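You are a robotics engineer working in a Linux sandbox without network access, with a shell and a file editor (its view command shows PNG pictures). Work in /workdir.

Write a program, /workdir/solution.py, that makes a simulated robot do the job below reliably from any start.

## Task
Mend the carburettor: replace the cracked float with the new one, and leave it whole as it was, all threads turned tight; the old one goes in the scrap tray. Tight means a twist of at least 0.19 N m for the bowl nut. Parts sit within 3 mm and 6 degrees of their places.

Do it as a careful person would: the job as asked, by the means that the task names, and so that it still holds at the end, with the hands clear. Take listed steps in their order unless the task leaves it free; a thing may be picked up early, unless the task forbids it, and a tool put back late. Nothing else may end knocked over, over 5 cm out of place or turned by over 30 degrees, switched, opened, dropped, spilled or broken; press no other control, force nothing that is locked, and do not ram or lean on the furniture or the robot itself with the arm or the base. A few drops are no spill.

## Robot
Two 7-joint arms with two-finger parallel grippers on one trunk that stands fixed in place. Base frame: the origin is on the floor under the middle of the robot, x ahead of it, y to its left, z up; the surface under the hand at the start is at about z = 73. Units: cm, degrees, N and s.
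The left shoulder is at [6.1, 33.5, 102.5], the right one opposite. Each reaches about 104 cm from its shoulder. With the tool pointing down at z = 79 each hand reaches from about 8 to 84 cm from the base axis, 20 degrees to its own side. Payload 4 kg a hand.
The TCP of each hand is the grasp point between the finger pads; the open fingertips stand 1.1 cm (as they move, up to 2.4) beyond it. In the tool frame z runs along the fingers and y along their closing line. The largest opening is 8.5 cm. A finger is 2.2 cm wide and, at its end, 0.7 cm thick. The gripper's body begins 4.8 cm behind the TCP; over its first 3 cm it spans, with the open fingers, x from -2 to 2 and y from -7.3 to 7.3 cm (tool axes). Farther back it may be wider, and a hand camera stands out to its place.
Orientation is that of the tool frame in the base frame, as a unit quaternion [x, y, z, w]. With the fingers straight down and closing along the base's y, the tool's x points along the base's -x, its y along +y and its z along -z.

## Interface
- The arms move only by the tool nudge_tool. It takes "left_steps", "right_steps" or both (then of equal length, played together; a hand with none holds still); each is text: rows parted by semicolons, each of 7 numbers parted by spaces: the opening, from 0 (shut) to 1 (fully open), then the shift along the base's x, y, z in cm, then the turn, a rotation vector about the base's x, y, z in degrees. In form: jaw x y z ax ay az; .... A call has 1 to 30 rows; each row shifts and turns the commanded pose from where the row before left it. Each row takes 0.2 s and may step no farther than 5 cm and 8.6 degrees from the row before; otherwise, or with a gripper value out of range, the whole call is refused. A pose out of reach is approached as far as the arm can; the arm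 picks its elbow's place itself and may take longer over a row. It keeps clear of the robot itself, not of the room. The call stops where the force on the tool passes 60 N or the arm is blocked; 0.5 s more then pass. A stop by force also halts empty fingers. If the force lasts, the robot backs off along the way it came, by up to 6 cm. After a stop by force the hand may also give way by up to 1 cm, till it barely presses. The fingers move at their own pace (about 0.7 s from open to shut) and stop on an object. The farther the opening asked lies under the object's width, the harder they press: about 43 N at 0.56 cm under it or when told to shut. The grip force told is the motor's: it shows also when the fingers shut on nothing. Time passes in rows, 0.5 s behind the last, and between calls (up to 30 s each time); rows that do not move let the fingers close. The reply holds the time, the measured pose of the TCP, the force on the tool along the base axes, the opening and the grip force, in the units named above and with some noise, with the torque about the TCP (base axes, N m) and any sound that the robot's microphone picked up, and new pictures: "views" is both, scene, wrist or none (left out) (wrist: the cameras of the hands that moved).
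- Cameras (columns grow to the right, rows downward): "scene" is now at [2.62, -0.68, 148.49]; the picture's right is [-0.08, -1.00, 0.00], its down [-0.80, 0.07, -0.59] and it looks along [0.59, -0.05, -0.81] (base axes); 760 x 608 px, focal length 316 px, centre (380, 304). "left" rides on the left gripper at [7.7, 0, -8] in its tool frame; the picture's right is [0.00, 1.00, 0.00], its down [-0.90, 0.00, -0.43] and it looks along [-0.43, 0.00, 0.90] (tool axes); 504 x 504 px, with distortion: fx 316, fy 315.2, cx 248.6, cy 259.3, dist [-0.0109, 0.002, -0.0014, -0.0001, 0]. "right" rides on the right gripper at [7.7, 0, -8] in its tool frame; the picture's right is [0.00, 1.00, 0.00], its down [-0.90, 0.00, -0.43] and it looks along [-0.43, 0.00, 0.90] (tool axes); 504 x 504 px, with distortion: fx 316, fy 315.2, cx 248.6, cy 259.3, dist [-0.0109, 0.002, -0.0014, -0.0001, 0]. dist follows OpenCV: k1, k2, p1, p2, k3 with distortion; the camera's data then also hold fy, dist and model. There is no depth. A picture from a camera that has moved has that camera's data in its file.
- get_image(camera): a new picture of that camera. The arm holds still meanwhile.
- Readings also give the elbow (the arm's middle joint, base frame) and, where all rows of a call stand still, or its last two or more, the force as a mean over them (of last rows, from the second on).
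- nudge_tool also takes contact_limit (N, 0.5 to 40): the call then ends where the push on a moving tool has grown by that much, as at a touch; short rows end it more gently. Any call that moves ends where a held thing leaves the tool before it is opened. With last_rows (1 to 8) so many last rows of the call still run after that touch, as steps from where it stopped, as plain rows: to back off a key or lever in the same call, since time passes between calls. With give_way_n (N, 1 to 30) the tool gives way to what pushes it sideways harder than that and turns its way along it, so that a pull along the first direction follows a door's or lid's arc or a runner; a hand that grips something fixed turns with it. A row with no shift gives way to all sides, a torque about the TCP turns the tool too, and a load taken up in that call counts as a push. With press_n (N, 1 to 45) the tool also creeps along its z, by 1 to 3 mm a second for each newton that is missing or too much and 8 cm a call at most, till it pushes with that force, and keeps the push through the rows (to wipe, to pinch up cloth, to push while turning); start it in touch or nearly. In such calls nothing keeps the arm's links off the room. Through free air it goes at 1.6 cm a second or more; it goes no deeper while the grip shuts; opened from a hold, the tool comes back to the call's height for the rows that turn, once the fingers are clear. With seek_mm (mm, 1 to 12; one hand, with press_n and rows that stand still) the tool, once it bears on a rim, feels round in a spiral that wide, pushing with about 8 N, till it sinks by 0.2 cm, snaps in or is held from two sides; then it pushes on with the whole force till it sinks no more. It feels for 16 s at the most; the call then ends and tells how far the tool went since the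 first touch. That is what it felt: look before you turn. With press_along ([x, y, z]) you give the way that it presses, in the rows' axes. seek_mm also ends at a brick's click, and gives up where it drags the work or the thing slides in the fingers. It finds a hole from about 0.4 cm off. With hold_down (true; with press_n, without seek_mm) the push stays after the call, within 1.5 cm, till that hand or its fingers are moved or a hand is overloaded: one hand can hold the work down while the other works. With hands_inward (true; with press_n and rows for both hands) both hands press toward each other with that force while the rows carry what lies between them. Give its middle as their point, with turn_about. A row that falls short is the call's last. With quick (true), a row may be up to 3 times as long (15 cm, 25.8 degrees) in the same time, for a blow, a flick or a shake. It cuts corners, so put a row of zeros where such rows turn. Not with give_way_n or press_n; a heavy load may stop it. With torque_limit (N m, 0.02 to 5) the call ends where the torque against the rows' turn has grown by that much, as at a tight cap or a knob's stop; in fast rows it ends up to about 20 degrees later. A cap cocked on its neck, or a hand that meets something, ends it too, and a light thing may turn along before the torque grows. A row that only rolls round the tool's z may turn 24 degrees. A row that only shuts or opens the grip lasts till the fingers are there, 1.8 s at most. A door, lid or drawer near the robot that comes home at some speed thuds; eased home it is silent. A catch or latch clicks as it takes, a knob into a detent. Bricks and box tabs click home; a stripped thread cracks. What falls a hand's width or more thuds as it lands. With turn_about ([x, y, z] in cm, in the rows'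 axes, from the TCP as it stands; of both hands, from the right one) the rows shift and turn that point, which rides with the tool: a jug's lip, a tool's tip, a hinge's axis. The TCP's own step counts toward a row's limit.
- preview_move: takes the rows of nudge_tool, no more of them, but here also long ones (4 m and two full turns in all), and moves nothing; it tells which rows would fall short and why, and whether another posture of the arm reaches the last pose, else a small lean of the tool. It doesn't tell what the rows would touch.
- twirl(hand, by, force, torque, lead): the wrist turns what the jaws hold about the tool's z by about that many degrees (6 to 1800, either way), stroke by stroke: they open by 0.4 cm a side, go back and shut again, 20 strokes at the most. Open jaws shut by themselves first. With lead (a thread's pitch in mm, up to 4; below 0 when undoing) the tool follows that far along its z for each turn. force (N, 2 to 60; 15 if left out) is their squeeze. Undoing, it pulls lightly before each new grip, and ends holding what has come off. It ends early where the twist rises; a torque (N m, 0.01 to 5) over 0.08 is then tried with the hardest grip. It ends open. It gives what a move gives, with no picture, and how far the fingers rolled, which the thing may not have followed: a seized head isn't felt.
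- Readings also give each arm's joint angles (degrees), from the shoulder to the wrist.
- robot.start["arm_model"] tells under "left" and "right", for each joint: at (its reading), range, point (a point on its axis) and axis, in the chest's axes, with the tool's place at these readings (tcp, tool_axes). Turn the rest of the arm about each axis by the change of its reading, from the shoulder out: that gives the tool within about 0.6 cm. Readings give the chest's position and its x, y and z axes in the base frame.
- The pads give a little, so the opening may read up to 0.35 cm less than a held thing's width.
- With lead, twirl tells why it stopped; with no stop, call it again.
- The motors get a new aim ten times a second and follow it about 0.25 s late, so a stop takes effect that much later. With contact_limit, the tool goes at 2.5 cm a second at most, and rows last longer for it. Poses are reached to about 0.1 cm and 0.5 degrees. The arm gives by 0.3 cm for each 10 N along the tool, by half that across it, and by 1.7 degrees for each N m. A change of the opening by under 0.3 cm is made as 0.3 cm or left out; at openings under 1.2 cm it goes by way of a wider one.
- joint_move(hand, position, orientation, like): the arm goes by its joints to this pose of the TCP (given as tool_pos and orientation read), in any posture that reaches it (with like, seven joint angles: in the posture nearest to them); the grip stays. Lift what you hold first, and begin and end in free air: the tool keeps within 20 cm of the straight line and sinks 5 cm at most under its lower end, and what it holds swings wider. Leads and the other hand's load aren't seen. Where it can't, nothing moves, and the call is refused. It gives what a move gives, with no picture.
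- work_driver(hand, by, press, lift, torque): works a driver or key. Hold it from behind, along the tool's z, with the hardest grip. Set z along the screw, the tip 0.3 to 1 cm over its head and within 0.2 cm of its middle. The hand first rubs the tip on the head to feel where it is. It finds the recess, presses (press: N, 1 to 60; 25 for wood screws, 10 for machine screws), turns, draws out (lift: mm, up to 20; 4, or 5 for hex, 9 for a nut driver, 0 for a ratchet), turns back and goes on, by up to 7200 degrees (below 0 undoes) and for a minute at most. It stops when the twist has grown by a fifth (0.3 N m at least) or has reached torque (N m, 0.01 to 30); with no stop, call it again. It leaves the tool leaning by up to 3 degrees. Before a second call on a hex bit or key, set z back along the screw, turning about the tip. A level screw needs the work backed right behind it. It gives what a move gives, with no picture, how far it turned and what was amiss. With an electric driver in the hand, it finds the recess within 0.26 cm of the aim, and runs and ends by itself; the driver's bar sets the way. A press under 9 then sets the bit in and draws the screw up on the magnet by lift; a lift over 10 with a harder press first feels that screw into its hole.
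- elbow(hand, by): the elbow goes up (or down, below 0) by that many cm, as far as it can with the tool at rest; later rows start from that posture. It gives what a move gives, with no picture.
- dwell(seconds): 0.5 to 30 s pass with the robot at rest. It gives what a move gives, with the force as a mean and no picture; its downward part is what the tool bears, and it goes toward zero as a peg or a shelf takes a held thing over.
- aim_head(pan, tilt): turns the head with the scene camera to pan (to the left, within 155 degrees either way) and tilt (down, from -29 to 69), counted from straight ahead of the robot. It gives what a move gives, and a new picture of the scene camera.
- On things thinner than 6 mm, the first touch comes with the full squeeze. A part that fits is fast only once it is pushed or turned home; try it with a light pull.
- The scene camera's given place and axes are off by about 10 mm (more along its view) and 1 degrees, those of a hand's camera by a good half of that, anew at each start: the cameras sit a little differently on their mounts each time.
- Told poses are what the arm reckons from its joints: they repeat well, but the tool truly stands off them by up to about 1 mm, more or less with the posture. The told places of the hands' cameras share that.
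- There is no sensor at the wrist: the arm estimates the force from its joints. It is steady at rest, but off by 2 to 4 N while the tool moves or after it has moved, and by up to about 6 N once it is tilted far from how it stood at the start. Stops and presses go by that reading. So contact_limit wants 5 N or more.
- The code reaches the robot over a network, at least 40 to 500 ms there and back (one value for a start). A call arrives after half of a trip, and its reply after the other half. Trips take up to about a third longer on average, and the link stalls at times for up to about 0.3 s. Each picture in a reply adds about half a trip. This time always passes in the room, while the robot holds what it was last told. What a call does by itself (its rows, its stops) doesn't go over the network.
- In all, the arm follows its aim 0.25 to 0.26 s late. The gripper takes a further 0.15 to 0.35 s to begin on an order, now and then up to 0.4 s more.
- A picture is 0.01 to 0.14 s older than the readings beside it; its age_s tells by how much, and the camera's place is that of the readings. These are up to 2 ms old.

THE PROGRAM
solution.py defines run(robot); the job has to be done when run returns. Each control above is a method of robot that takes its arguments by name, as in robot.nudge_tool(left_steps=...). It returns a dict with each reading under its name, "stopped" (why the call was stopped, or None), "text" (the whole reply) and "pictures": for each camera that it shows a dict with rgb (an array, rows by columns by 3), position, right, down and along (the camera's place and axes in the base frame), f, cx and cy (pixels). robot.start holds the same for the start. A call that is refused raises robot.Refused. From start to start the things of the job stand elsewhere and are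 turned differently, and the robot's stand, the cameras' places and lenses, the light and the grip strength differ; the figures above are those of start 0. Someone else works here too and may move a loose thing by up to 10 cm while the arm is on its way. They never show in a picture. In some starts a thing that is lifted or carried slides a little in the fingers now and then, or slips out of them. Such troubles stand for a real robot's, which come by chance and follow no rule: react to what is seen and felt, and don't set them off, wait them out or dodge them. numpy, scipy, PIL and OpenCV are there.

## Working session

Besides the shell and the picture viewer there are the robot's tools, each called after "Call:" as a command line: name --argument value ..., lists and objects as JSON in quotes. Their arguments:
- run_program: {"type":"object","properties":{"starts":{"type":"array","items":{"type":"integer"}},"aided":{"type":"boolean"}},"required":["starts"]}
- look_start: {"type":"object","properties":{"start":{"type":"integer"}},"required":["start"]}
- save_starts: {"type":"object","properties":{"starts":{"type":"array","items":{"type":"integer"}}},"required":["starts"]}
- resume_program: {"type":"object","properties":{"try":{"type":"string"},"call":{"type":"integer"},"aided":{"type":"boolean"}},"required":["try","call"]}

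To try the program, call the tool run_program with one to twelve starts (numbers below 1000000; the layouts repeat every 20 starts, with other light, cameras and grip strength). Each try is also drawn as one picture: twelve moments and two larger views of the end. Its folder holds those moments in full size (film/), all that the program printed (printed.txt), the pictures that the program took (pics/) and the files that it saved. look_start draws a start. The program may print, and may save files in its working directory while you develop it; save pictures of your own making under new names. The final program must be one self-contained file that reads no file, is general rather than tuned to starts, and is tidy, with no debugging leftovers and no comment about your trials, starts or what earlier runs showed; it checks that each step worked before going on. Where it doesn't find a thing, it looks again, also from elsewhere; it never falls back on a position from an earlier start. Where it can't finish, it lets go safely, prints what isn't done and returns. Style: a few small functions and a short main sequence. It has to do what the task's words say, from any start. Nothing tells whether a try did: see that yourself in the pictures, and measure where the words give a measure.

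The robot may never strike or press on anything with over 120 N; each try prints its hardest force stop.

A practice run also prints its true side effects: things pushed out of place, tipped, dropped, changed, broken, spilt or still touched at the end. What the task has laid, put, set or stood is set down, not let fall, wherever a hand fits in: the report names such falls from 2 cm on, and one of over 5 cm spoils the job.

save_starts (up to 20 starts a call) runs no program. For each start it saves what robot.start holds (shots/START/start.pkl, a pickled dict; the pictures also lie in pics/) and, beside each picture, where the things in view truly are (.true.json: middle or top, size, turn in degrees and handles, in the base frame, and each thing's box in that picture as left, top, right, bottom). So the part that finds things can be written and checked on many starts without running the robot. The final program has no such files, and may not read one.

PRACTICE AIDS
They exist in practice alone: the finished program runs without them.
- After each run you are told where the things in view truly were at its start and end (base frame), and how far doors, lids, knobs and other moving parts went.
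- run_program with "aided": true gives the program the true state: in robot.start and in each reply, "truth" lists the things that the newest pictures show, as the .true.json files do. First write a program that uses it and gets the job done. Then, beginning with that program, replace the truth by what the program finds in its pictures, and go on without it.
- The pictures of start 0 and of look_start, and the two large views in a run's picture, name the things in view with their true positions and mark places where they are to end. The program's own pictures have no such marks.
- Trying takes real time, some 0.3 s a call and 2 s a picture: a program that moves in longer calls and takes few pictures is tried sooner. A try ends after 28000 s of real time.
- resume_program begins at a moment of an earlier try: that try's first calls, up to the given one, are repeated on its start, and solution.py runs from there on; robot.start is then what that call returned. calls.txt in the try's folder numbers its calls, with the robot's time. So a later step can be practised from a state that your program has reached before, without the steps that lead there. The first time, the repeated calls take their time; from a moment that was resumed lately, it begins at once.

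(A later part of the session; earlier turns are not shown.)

```bash
cd /workdir && cat solution.py
```

```text
"""Replace the carburettor's cracked float. Lengths are in cm, angles in degrees.

On the upright stem sit, from below, the float, a push-fit baffle, the bowl and its knurled nut. All are round, and are
found by fitting their outlines to several views of the hand's camera. Each part is moved till it is seen in its place.
"""
from collections import namedtuple

import cv2
import numpy as np
from scipy.optimize import least_squares
from scipy.spatial.transform import Rotation

# outline: (radius, height) about the middle; seat: height of the middle over the bench when set on the stem;
# tint: lowest and highest (log red/green, log blue/green), counted from the bench's colour.
Part = namedtuple("Part", "name outline hole seat tint")
RING = ((1.85, -1.05), (2.0, -0.85), (2.0, 0.85), (1.85, 1.05))
NUT = Part("bowl nut", ((0.9, -0.7), (1.37, -0.42), (1.37, 0.7)), 0.44, 11.2, ((0.1, -4), (0.95, -0.03)))
BOWL = Part("float bowl", ((2.7, -2.2), (2.7, 1.7), (2.38, 2.2)), 0.47, 7.7, ((0.1, -0.1), (0.45, 0.3)))
BAFFLE = Part("jet baffle", ((1.14, -0.5), (1.14, 0.5)), 0.48, 8.9, ((0.12, -0.4), (0.5, 0.2)))
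OLD = Part("cracked float", RING, 0.58, 7.15, ((0.36, -0.7), (1.1, 0.15)))
NEW = Part("new float", RING, 0.58, 7.15, ((0.1, -4), (0.95, -0.2)))
PARTS = NUT, BOWL, BAFFLE, OLD, NEW
BENCH_TINT = ((-0.13, -0.13), (0.11, 0.11))
TRAY_TINT = ((1.15, -0.7), (4, 0.9))

BENCH = 73.0        # roughly, till it has been felt
STEM_TOP = 11.15    # over the bench
BODY_TOP = 5.6
BODY_RADIUS = 3.2
CLEAR = 17          # height of the TCP at which the empty hand passes over everything
HOVER = 4.5         # from where the hand takes a last look to where it grips
NUT_TIGHT = 10.6    # height of the nut's middle when it is run down
NUT_GRIP = 12.5     # height of the TCP that turns it
TORQUE = 0.28       # N m
FAINT, LIKELY, SURE = 0.25, 0.42, 0.55   # scores of a match
TRAY_FLOOR = 0.4
TRAY_RIM = 2.4
TRAY_AREA = 95
WIDEST = 8.5        # opening of the jaws
FINGER = 2.4        # from the TCP to the tips of shut fingers
WRIST = 31          # from the wrist to the TCP
REACH = 70.5        # from the shoulder to the wrist
CAMERA = np.array([7.7, 0.0, -8.0])
PARKED = np.array([45.0, 52.0, 106.0])     # the left TCP; the right one opposite
POSTURE = [-50, 25, -50, 85, 20, 85, 140]  # elbow up and out, so that the joints have room for the whole bench
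UP = np.array([0.0, 0.0, 1.0])
CELLS = np.dstack([*np.mgrid[-45:45:0.25, -45:45:0.25], np.zeros((360, 360))])   # of the bench, round the stem
LEANS = np.arange(-55, 36, 5)
RANDOM = np.random.default_rng(0)

Place = namedtuple("Place", "centre axis score")
# offset: the part's middle in the tool frame; upright: the lean of the hand at which the part stands upright.
Grip = namedtuple("Grip", "yaw lean offset upright")
SCREW_GRIP = Grip(0, 0, (NUT_GRIP - NUT.seat) * UP, 0)


class Trouble(Exception):
    """The job cannot go on."""


class Retry(Exception):
    """This attempt at moving a part came to nothing."""


def unit(v):
    return v / (np.linalg.norm(v, axis=-1, keepdims=True) + 1e-9)


def apart(a, b):
    """Horizontal distance."""
    return np.linalg.norm((np.asarray(a)[..., :2] - np.asarray(b)[..., :2]), axis=-1)


def ring(radius, z=0.0, n=24):
    angle = np.arange(n) * 2 * np.pi / n
    return np.c_[radius * np.cos(angle), radius * np.sin(angle), np.full(n, z)]


def radius(part):
    return max(r for r, _ in part.outline)


def standing(part, axis=UP):
    """Height of the part's middle over its lowest point."""
    up = np.clip(np.asarray(axis)[..., 2], -1, 1)
    return np.max([r * np.sqrt(1 - up ** 2) - h * up for r, h in part.outline], axis=0)


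# ---------------------------------------------------------------- seeing

def log_colour(rgb):
    log = np.log(cv2.GaussianBlur(rgb.astype(np.float32), (0, 0), 0.7) + 6)
    red, green, blue = cv2.split(log)
    return cv2.merge([red - green, blue - green, 0.35 * log.mean(2)])


def sample(image, pixels):
    flat = pixels.reshape(len(pixels), -1, 2).astype(np.float32)
    return cv2.remap(image, flat, None, cv2.INTER_LINEAR).reshape(pixels.shape[:-1] + image.shape[2:])


class View:
    """A hand camera's picture. All views of one camera share mount, its error as a turn and a shift."""

    def __init__(self, picture, mount, bench_colour):
        self.mount = mount
        self.eye = np.array(picture["position"])
        self.axes = np.array([picture[key] for key in ("right", "down", "along")])
        self.focal = np.array([picture["f"], picture.get("fy", picture["f"])])
        self.middle = np.array([picture["cx"], picture["cy"]])
        self.dist = np.array(picture.get("dist", np.zeros(5)), float)
        self.image = log_colour(picture["rgb"]) - bench_colour
        self.glare = picture["rgb"][..., :2].min(2) > 225

    def mask(self, tint):
        """Where the picture has that colour; glare may be brass."""
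        within = ((self.image[..., :2] > tint[0]) & (self.image[..., :2] < tint[1])).all(2)
        return np.float32(np.maximum(within, 0.8 * self.glare * (tint is NUT.tint)))

    def project(self, points):
        turn = Rotation.from_rotvec(self.mount[:3]).as_matrix() @ self.axes
        x, y, z = np.moveaxis((points - self.eye) @ turn.T + self.mount[3:], -1, 0)
        x, y = x / np.maximum(z, 0.5), y / np.maximum(z, 0.5)
        k1, k2, p1, p2, k3 = self.dist
        r = np.minimum(x * x + y * y, 3)
        gain = 1 + r * (k1 + r * (k2 + r * k3))
        bent = [x * gain + 2 * p1 * x * y + p2 * (r + 2 * x * x), y * gain + p1 * (r + 2 * y * y) + 2 * p2 * x * y]
        return np.stack(bent, -1) * self.focal + self.middle


def placed(points, centres, axes):
    """Points given in a part's own axes, for each of its poses."""
    side = unit(np.cross(axes, [0.62, 0.35, 0.7]))
    return centres[:, None] + points @ np.stack([side, np.cross(axes, side), axes], 1)


def silhouettes(view, part, centres, axes, n=40):
    """For each pose, n evenly spaced pixels round the part's silhouette."""
    shell = view.project(placed(np.vstack([ring(r, h, 30) for r, h in part.outline]), centres, axes))
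    farthest = (shell @ ring(1, n=30)[np.arange(31) % 30, :2].T).argmax(1)
    corners = np.take_along_axis(shell, farthest[..., None], 1)
    way = np.cumsum(np.linalg.norm(np.diff(corners, axis=1, prepend=corners[:, :1]), axis=2) + 1e-4, 1)
    row = 2 * np.arange(len(centres))[:, None]
    way, steps = (row + way / way[:, -1:]).ravel(), row + (np.arange(n) + 0.5) / n
    return np.stack([np.interp(steps, way, corners[..., k].ravel()) for k in (0, 1)], -1)


def rim(view, mask, loop, gap, inward):
    """How well closed loops of pixels follow an edge of the picture that has the part's colour on one side."""
    along = unit(np.roll(loop, -1, 1) - np.roll(loop, 1, 1))
    outward = along @ [[0, -1], [1, 0]]
    outward *= np.sign((outward * (loop - loop.mean(1, keepdims=True))).sum((1, 2)))[:, None, None]

    def change(step):
        return np.linalg.norm(sample(view.image, loop + step) - sample(view.image, loop - step), axis=2)

    edge = np.maximum(change(gap * outward) - 0.5 * change(gap * along), 0) ** 1.5
    return (sample(mask, loop - inward * (gap + 1) * outward) * edge / (edge + 0.02)).mean(1)


def agreement(view, mask, part, centres, axes, slack):
    """From 0 to 1, how well the view shows the part in each pose, give or take slack."""
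    sight = view.eye - centres
    gap = np.maximum(1.2, slack * view.focal[0] / np.linalg.norm(sight, axis=1))[:, None, None]
    outline = silhouettes(view, part, centres, axes)
    middle = outline.mean(1, keepdims=True)
    filled = sample(mask, middle + 0.7 * (outline - middle)).mean(1)
    facing = (unit(sight) * axes).sum(1)
    end = axes if part is BOWL else axes * np.sign(facing)[:, None]
    hole = placed(ring(part.hole, part.outline[-1][1], 12), centres, end)
    share = 0.25 * np.clip(3 * np.abs(facing) - 0.6, 0, 1)
    edges = (1 - share) * rim(view, mask, outline, gap, 1) + share * rim(view, mask, view.project(hole), gap, -1)
    return edges * (0.5 + 0.5 * filled)


def scorer(views, part):
    masks = [view.mask(part.tint) for view in views]
    return lambda *poses: np.mean([agreement(view, mask, part, *poses) for view, mask in zip(views, masks)], 0)


def match(score, part, centres, axes, slack, free=(1, 1, 1, 1)):
    """The pose that scores best, climbing from many guesses; free tells which of x, y, z and tilt may change."""
    scores = score(centres, axes, slack)
    for slack, keep in zip(np.geomspace(slack, 0.03, 10), (96, 48, 32, 16, 12, 8, 6, 4, 2, 2)):
        best = np.argsort(-scores)[:keep]
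        noise = slack * RANDOM.normal(size=(len(best), 1200 // keep, 6)) * RANDOM.random((1, 1200 // keep, 1))
        noise[:, 0] = 0
        centres = (centres[best, None] + 1.5 * noise[..., :3] * free[:3]).reshape(-1, 3)
        axes = unit(axes[best, None] + 2 * noise[..., 3:] * free[3] / radius(part)).reshape(-1, 3)
        scores = score(centres, axes, slack)
        best = scores.reshape(len(best), -1).argmax(1) + np.arange(len(best)) * noise.shape[1]
        centres, axes, scores = centres[best], axes[best], scores[best]
    best = scores.argmax()
    return Place(centres[best], axes[best], scores[best])


def tinted(views, tint, points):
    """For each view and point, how much of the colour the view shows there."""
    return np.array([sample(view.mask(tint), view.project(points)) for view in views])


def scattered(centre, spread, n):
    return centre + RANDOM.uniform(-1, 1, (n, 3)) * spread


def likeliest(views, part, centres, axes, barred=0, n=3000):
    """Those of the poses, not barred, where the views show most of the part's colour."""
    body = np.vstack([ring(0.75 * radius(part), h, 4) for _, h in (part.outline[0], part.outline[-1])])
    share = tinted(views, part.tint, placed(body, centres, axes)).mean((0, 2))
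    best = np.argsort(barred - share - 0.2 * RANDOM.random(len(share)))[:n]
    return centres[best], axes[best]


def spot_nut(views, spot):
    """The nut on top of the bowl, near the spot."""
    nut, bowl = scorer(views, NUT), scorer(views, BOWL)

    def score(centres, axes, slack):
        return 1.2 * np.sqrt(nut(centres, axes, slack) * bowl(centres - (NUT_TIGHT - BOWL.seat) * UP, axes, slack))

    centres = scattered(spot + NUT_TIGHT * UP, (16, 16, 2), 30000)
    return match(score, NUT, *likeliest(views, NUT, centres, np.tile(UP, (len(centres), 1))), 0.5, (1, 1, 1, 0))


def spot_part(views, spot, part, base, whole, occupied, n=30000):
    """The part near the spot, any way up, on the bench or caught on the carburettor, where that is not occupied.
    What looked like it in the views of the whole carburettor, with the part still on the stem, is something else."""
    now, before = scorer(views, part), scorer(whole, part)

    def score(centres, axes, slack):
        decoy = 0 if part is NEW else np.maximum(before(centres, axes, slack) - 0.2, 0)
        return now(centres, axes, slack) - decoy * (apart(centres, base) > 1.5) - occupied(part, centres)

    tilted = unit(RANDOM.normal(size=(n, 3)))
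    kinds = np.stack([np.tile(UP, (n, 1)), np.tile(-UP, (n, 1)), unit(tilted * [1, 1, 0]), tilted])
    axes = kinds[RANDOM.choice(4, n, p=(0.4, 0.1, 0.25, 0.25)), np.arange(n)]
    centres = scattered(spot, 13, n)
    centres[:, 2] = base[2] + standing(part, axes) + RANDOM.uniform(0, 0.6, n)
    if apart(spot, base) < 8:
        centres[:n // 5] = scattered(base + 7.5 * UP, (4, 4, 6), n // 5)
        centres[:n // 50] = scattered(base + (part.seat + 1) * UP, (0.3, 0.3, 1.5), n // 50)
    return match(score, part, *likeliest(views, part, centres, axes, occupied(part, centres)), 0.4)


def shows_underside(views, centre):
    """Whether the level float has the chamfer round its hole, a deeper yellow than its flat face, on top."""
    rings = centre + np.array([ring(r, RING[-1][1]) for r in (0.72, 1.05)])
    chamfer, face = np.mean([sample(view.image, view.project(rings))[..., 1] for view in views], (0, 2))
    return chamfer < face - 0.13


def spot_tray(views, spot):
    """The middle of the tray's floor; the score is 1 where all views show the whole tray."""
    cells = spot + np.dstack([*np.mgrid[-25:25:0.25, -25:25:0.25], np.full((200, 200), TRAY_RIM)])
    seen = 0
    for view in views:
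        hull = np.zeros(view.image.shape[:2], np.uint8)
        blobs = cv2.findContours(np.uint8(view.mask(TRAY_TINT)), cv2.RETR_EXTERNAL, cv2.CHAIN_APPROX_SIMPLE)[0]
        if blobs:
            cv2.fillConvexPoly(hull, cv2.convexHull(max(blobs, key=cv2.contourArea)), 1)
        seen = seen + sample(hull, view.project(cells))
    inside = cells[seen == seen.max()]
    score = min(len(inside) / 16 / TRAY_AREA, 1) * seen.max() / len(views)
    return Place(inside.mean(0) - (TRAY_RIM - TRAY_FLOOR) * UP, UP, score ** 2)


# ---------------------------------------------------------------- moving

def attitude(yaw, lean):
    """Fingers down, leaning toward the yaw; the camera is on the side away from it."""
    return Rotation.from_euler("ZY", np.stack([yaw, 180 - np.asarray(lean)], -1), degrees=True)


class Hand:
    """One arm. A pose is x, y, z of the TCP, yaw and lean."""

    def __init__(self, robot, side):
        self.robot, self.side = robot, side
        self.sign = 1 if side == "left" else -1
        self.shoulder = np.array([6.1, 33.5 * self.sign, 102.5])
        self.parked = PARKED * (1, self.sign, 1)
        self.opening, self.held_width = WIDEST, 0
        self.mount, self.bench_colour = np.zeros(6), None
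        self.read(robot.start)

    def read(self, reply):
        self.stopped = reply["stopped"] or ""
        self.tcp = np.array(reply[self.side + "_tool_pos"])
        self.turn = Rotation.from_quat(reply[self.side + "_orientation"])
        self.width = reply[self.side + "_gripper_width"]
        self.joints = reply[self.side + "_joint angles"]
        x, y, z = self.turn.as_matrix().T
        yaw, self.lean = np.degrees([np.arctan2(-y[0], y[1]), np.arctan2(-x[2], -z[2])])
        self.twist = 172 - self.joints[4] - self.joints[6]
        self.yaw = yaw + 360 * round((self.yaw_for(self.tcp, self.twist) - yaw) / 360)
        if self.held_width and (self.width < self.held_width - 0.6 or "left the tool" in self.stopped):
            self.held_width = 0
            raise Retry("it slipped out of the fingers")

    def play(self, rows, **options):
        """Rows of shift and turn, at the present opening."""
        text = "; ".join(" ".join(f"{v:.4f}" for v in (self.opening / WIDEST, *row)) for row in rows)
        self.read(self.robot.nudge_tool(**{self.side + "_steps": text}, **options))

    def yaw_for(self, point, twist):
        """The wrist's range is a twist of about 20 to 300 from the arm's own direction."""
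        return np.degrees(np.arctan2(point[1] - self.shoulder[1], point[0] - self.shoulder[0])) + self.sign * twist

    def move(self, point, yaw=None, lean=None, step=3.0, **options):
        """Go straight there; tell whether the hand arrived."""
< truncated lines 311-541 >
...self.base = hand, base
        self.seen = {}          # where each thing was last
        self.facing = dict.fromkeys(PARTS, UP)
        self.whole = []         # views of the carburettor before it is opened
        self.bare = np.zeros(CELLS.shape[:2], np.uint8)   # the cells in which the bench has been seen
        self.nut_top = None     # height of the tight nut's top
        self.daring = 0         # grows with each failed attempt, so that the next one differs

    def over(self, height):
        return self.base + height * UP

    def to_stem(self, height, opening, twist=180):
        """Fingers down on the stem's axis with the TCP at that height over the bench."""
        hand = self.hand
        hand.jaws(opening)
        if apart(hand.tcp, self.base) > 1:
            hand.travel(self.base, hand.yaw_for(self.base, twist), 0, self.base[2] + CLEAR)
        if not any(hand.move(self.over(height), hand.yaw_for(self.base, twist), 0, step=1.5) for _ in range(3)):
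            raise Trouble("the hand cannot get at the stem")

    def feel_nut(self):
        """The height of the nut's top."""
        self.to_stem(CLEAR, 0)
        self.hand.lower(self.base[2] + STEM_TOP - 0.5, step=0.1)
        if not self.hand.stopped:
            raise Trouble("the nut was not felt")
        top = self.hand.tcp[2] - FINGER
        self.hand.move(self.hand.tcp + 2 * UP)
        return top

    def note_bare(self, views):
        for view in views:
            bench = (view.mask(BENCH_TINT) > 0) & (np.abs(view.image[..., 2]) < 0.2)
            self.bare |= sample(np.uint8(bench), view.project(self.base + CELLS))

    def look(self, spot):
        views = self.hand.look(spot, self.base[2] + CLEAR)
        self.note_bare(views)
        return views

    def occupied(self, part, points):
        """Whether something else than the part is at the points: the carburettor's body, another part,
        or a thing that has always hidden the bench."""
        off_stem = apart(points, self.base)
        in_body = (off_stem < BODY_RADIUS) & (points[:, 2] < self.base[2] + BODY_TOP)
        others = [apart(points, self.seen[other]) < radius(other) + 0.3 for other in PARTS if other is not part]
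        bare = sample(cv2.erode(self.bare, np.ones((3, 3))), (points - self.base - CELLS[0, 0])[:, 1::-1] * 4)
        hidden = (bare == 0) & (apart(points, self.seen["tray"]) > 7) & (part is not NEW)
        return in_body | (off_stem > 8) & (np.any(others, 0) | hidden)

    def measure(self):
        """Find the stem's axis, the bench's height and the camera's error from views of the nut and a touch."""
        hand, nut = self.hand, self.over(NUT_TIGHT)
        high = hand.look(self.base - (6, 0, 0), self.base[2] + 26)
        self.whole = hand.look(self.base, self.base[2] + CLEAR, (30, 120, 210, 300))
        views = high + self.whole
        calibrate(views, hand.mount, nut, 2.5)
        self.base[:2] = nut[:2]
        self.nut_top = self.feel_nut()
        nut[2] = self.nut_top - standing(NUT)
        if not (calibrate(views, hand.mount, nut, 1.5) and calibrate(views, hand.mount, nut, 0.3)):
            raise Trouble("the nut's place could not be measured")
        self.base = nut - NUT_TIGHT * UP
        self.note_bare(views)
        self.seen = dict.fromkeys((*PARTS, "tray"), self.base)

    def find(self, part):
        """The part's place, made exact where it is level on the bench or on its seat, and the views of it.
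        Where its two faces look alike, it is taken to face as it was left."""
        place, views = search(part.name, round_about(self.base, self.seen[part]), self.look,
                              lambda views, spot: spot_part(views, spot, part, self.base, self.whole, self.occupied))
        centre, axis, score = place
        self.seen[part] = centre
        telling = part is BOWL or (part is NUT and abs(axis[2]) < 0.7)
        if not telling and axis @ self.facing[part] < 0:
            axis = -axis
        on_stem = apart(centre, self.base) < 0.5
        level = self.base[2] + (part.seat if on_stem else standing(part))
        if abs(axis[2]) > 0.94 and abs(level - centre[2]) < 0.35:
            axis, centre = np.sign(axis[2]) * UP, np.array([*centre[:2], level])
            if part is NEW and not on_stem:
                axis = -UP if shows_underside(views, centre) else UP
        return Place(centre, UP if axis[2] > 0.99 else axis, score), views

    def find_tray(self):
        place, views = search("scrap tray", round_about(self.base, self.seen["tray"]), self.look, spot_tray)
        self.seen["tray"] = place.centre
        return place.centre, views

    def find_room(self):
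        """A clear spot of the bench in front of the carburettor."""
        for middle in ((-16, 0, 0), (-16, 12, 0), (-16, -12, 0)):
            views = self.look(self.base + middle)
            spots = scattered(self.base + middle, (8, 12, 0), 1500)
            patch = np.vstack([ring(r) for r in (0.7, 2, 3.2, 4.4, 5.6)])
            clear = tinted(views, BENCH_TINT, spots[:, None] + patch).max(0).min(1) > 0.5
            spots = spots[clear & (apart(spots, self.base) > 13)]
            if len(spots):
                return spots[np.argmin(apart(spots, self.base - (8, 0, 0)))], views
        raise Trouble("there is no clear spot on the bench")

    def take(self, part, place, grip):
        """Look once more from close by, then grip the part."""
        hand, turn, centre = self.hand, attitude(grip.yaw, grip.lean), place.centre
        hover = centre - turn.apply(grip.offset + HOVER * UP)
        hand.jaws(2 * radius(part) + 1.6)
        hand.travel(hover, grip.yaw, grip.lean, self.base[2] + CLEAR)
        if not hand.move(hover, grip.yaw, grip.lean, step=2):
            raise Retry("the hand did not get over it")
        guesses = scattered(centre, (0.8, 0.8, 0), 300), np.tile(place.axis, (300, 1))
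        close = match(scorer([hand.view()], part), part, *guesses, 0.2, (1, 1, 0, 0))
        if close.score > SURE and (abs(place.axis[2]) == 1 or apart(close.centre, centre) > 0.8):
            centre = close.centre
        elif close.score < FAINT and not self.daring:
            raise Retry("it is no longer there")
        point = centre - turn.apply(grip.offset)
        hand.move(point - (HOVER - 1) * turn.apply(UP), grip.yaw, grip.lean)
        hand.move(point, grip.yaw, grip.lean, step=0.3, contact_limit=8)
        if np.linalg.norm(hand.tcp - point) > 0.5:
            raise Retry("something is in the fingers' way")
        hand.grasp(2 * radius(part))
        hand.move(hand.tcp - 1.5 * turn.apply(UP) * (apart(centre, self.base) > 2) + 0.5 * UP, step=0.7)

    def unscrew(self):
        """Turn the nut till it follows two light pulls, and keep hold. A stubborn one gets a deeper, stronger grip."""
        hand = self.hand
        for stroke in range(48):
            deeper = 0.3 if stroke >= 12 and stroke % 3 == 0 else 0
            self.to_stem(NUT_GRIP - deeper, 4, 165 - 125 * hand.sign)
            hand.grasp(2 * radius(NUT))
            hand.roll(250)
            if not (hand.is_fast(0.35) or hand.is_fast(0.35)):
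                return
            hand.jaws(4)
            hand.roll(-250)
        raise Trouble("the nut does not come undone")

    def put(self, part, grip, goal, views):
        """Carry the held part over the goal for its middle and lower it; tell whether it got down."""
        hand, on_stem = self.hand, apart(goal, self.base) < 1
        point, yaw, lean = plan_release(hand, self.base, views, part, grip, goal, 0 if on_stem else 25)
        hanging = np.linalg.norm(grip.offset) + np.hypot(radius(part), standing(part))
        if abs(grip.upright) < 1 and abs(grip.lean) < 1:
            hanging = max(grip.offset[2] + standing(part), FINGER)
        height = self.base[2] + STEM_TOP + 0.7 + hanging
        if not hand.travel(point, yaw, lean, height) and not hand.travel(point, yaw, lean, height):
            return False
        if not on_stem:
            hand.move(point + 5 * UP)
        hand.lower(point[2] - 0.6, step=0.15 if on_stem else 0.25)
        if on_stem and hand.tcp[2] > point[2] + (0.12 if part is NUT else 0.3):
            hand.play(np.zeros((2, 6)), press_n=8, seek_mm=4, press_along=[0, 0, -1])
        return hand.tcp[2] < point[2] + (0.55 if on_stem else 1.4)

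    def let_go(self):
        """Open a little and rise clear."""
        hand = self.hand
        hand.jaws(max(hand.width, 2) + 1)
        hand.move([*hand.tcp[:2], max(hand.tcp[2], self.base[2] + CLEAR)])
        hand.straighten()

    def shift(self, part, place, views, target):
        """One attempt to move the part to the target; from an awkward place it only goes to a clear spot,
        turned toward upright."""
        hand = self.hand
        screwed = part is NUT and np.linalg.norm(place.centre - self.over(NUT_TIGHT)) < 0.9
        grip = SCREW_GRIP if screwed else plan_grip(hand, self.base, views, part, place, self.daring)
        handy = place.axis[2] == 1 and abs(grip.lean) <= 25 and not 0.5 < apart(place.centre, self.base) < 8
        if handy and target == "stem":
            goal = self.over(part.seat)
        else:
            floor, views = self.find_tray() if handy and target == "tray" else self.find_room()
            goal = floor + standing(part) * UP
        try:
            if screwed:
                self.unscrew()
            else:
                self.take(part, place, grip)
            down = self.put(part, grip, goal, views)
            if not down and not self.put(part, grip, place.centre, views):
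                hand.lower(self.base[2])
        except Retry as reason:
            print(f"{part.name}: {reason}")
            down = False
        self.seen[part] = hand.tcp + hand.turn.apply(grip.offset)
        self.facing[part] = (hand.turn * attitude(grip.yaw, grip.lean).inv()).apply(place.axis)
        self.daring = 0 if down else self.daring + 2
        self.let_go()

    def is_at(self, part, place, target):
        """Whether the part sits upright on its seat, or lies aside or in the tray."""
        off_stem, lowest = apart(place.centre, self.base), place.centre[2] - standing(part, place.axis)
        if target == "stem":
            return place.axis[2] == 1 and off_stem < 0.4 and place.centre[2] < self.base[2] + part.seat + 0.45
        lying = off_stem > 6 and lowest < self.base[2] + 1.1
        return lying and (off_stem > 10 if target == "aside" else apart(place.centre, self.find_tray()[0]) < 4)

    def bring(self, part, target):
        """Move the part "aside", onto the "stem" or into the "tray", till it is seen to be there."""
        for _ in range(14):
            place, views = self.find(part)
            if self.is_at(part, place, target):
                return
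            self.shift(part, place, views, target)
        raise Trouble(f"the {part.name} could not be brought to its place")

    def holds(self, part, height, pull):
        """Whether the part on the stem, gripped with the TCP at that height, withstands a light pull."""
        hand, opening = self.hand, 2 * radius(part) + 1.3
        self.to_stem(height, opening)
        hand.jaws(0)
        fast = hand.width > radius(part) and hand.is_fast(pull)
        if not fast:
            hand.lower(self.base[2] + height)
        hand.jaws(opening)
        return fast

    def take_off_nut(self):
        self.shift(NUT, Place(self.over(NUT.seat), UP, 1), self.whole, "aside")
        self.bring(NUT, "aside")

    def press_baffle(self):
        """Push the baffle home with the fingertips on both sides of the stem; tell whether it holds."""
        hand, top = self.hand, BAFFLE.seat + standing(BAFFLE) + FINGER
        for extra in (0, 0.3):
            self.to_stem(top + 2.5, 1.4)
            hand.lower(self.base[2] + top - 0.5)
            hand.play(np.zeros((10, 6)), press_n=45)
            hand.play([[0, 0, -extra / 3, 0, 0, 0]] * 3)
            hand.play([[0, 0, 1, 0, 0, 0]] * 5)
            self.to_stem(top + 2.5, 1.4)
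            if self.holds(BAFFLE, BAFFLE.seat + 2, 0.2):
                return True
        return False

    def tighten_nut(self):
        """Run the nut down till the torque is reached twice running, then turn on till the hardest grip slides.
        Tell whether it is tight and as low as it was; if not, leave it loose."""
        hand, reached = self.hand, 0
        for _ in range(8):
            self.to_stem(NUT_GRIP + 0.3, 4, 165)
            hand.read(hand.robot.twirl(hand=hand.side, by=1080, force=30, lead=1, torque=TORQUE))
            reached = reached + 1 if "torque asked for" in hand.stopped else 0
            if reached == 2:
                self.to_stem(NUT_GRIP, 4, 165)
                hand.jaws(0)
                hand.play([[0, 0, 0, 0, 0, -2]] * 25)
                self.let_go()
                if self.feel_nut() < self.nut_top + 0.15:
                    return True
                break
            if not reached and not self.holds(NUT, NUT_GRIP, 0.35):
                return False
        self.take_off_nut()
        return False

    def fit(self, part, fasten):
        """Put the part on the stem and fasten it; if it takes no hold, turn it over and try again."""
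        for _ in range(8):
            self.bring(part, "stem")
            if fasten():
                return
            print(f"{part.name}: it takes no hold this way up")
            self.facing[part] = -UP
        raise Trouble(f"the {part.name} could not be fastened")


STEPS = {
    "measure the carburettor": Job.measure,
    "find the new float": lambda job: job.find(NEW),
    "find the scrap tray": Job.find_tray,
    "take off the nut": Job.take_off_nut,
    "take off the bowl": lambda job: job.bring(BOWL, "aside"),
    "take off the baffle": lambda job: job.bring(BAFFLE, "aside"),
    "put the cracked float in the tray": lambda job: job.bring(OLD, "tray"),
    "put on the new float": lambda job: job.bring(NEW, "stem"),
    "press on the baffle": lambda job: job.fit(BAFFLE, job.press_baffle),
    "put on the bowl": lambda job: job.bring(BOWL, "stem"),
    "tighten the nut": lambda job: job.fit(NUT, job.tighten_nut),
    "see that the cracked float is still in the tray": lambda job: job.bring(OLD, "tray"),
}


def begin(left, right):
    """Give the job to the hand on the carburettor's side and park the other."""
    right.get_ready()
    left.get_ready()
    base = find_carburettor(left)
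    if base[1] >= -2:
        return Job(left, base)
    left.park()
    return Job(right, find_carburettor(right))


def run(robot):
    hands = Hand(robot, "left"), Hand(robot, "right")
    to_do = list(STEPS)
    try:
        job = begin(*hands)
        for name, step in STEPS.items():
            step(job)
            to_do.remove(name)
        print("The carburettor is mended.")
    except (Trouble, robot.Refused) as reason:
        print(f"Stopped, as {reason}. Not done: {', '.join(to_do)}.")
    for hand in hands:
        hand.withdraw()
```

```bash
cd /workdir && python3 /tmp/inner.py 077 && ls -d runs/077_* && for d in runs/077_*; do echo "== $d"; cat $d/printed.txt; done
```

```text
runs/077_start100019
runs/077_start101126
runs/077_start102235
runs/077_start90101
runs/077_start91203
runs/077_start92304
runs/077_start93406
runs/077_start94507
runs/077_start95609
runs/077_start96711
runs/077_start97813
runs/077_start98915
== runs/077_start100019
The carburettor is mended.
== runs/077_start101126
The carburettor is mended.
== runs/077_start102235
float bowl: it slipped out of the fingers
float bowl: it slipped out of the fingers
new float: the fingers did not close on it
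The carburettor is mended.
== runs/077_start90101
bowl nut: it slipped out of the fingers
The carburettor is mended.
== runs/077_start91203
float bowl: it slipped out of the fingers
bowl nut: it slipped out of the fingers
The carburettor is mended.
== runs/077_start92304
The carburettor is mended.
== runs/077_start93406
The carburettor is mended.
== runs/077_start94507
The carburettor is mended.
== runs/077_start95609
new float: it is no longer there
The carburettor is mended.
== runs/077_start96711
The carburettor is mended.
== runs/077_start97813
jet baffle: it is no longer there
The carburettor is mended.
== runs/077_start98915
jet baffle: it slipped out of the fingers
The carburettor is mended.
```

View /tmp/m.png

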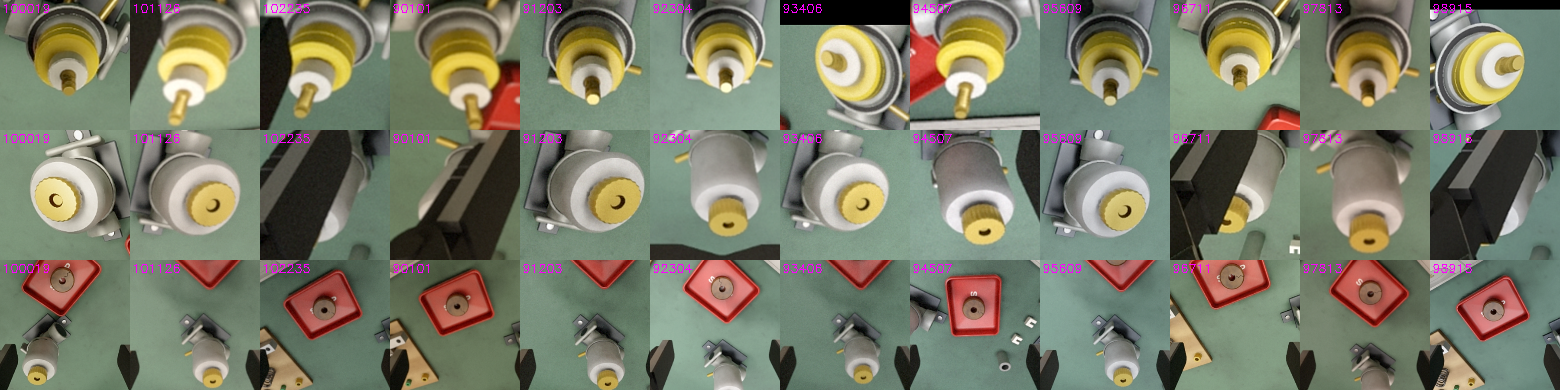

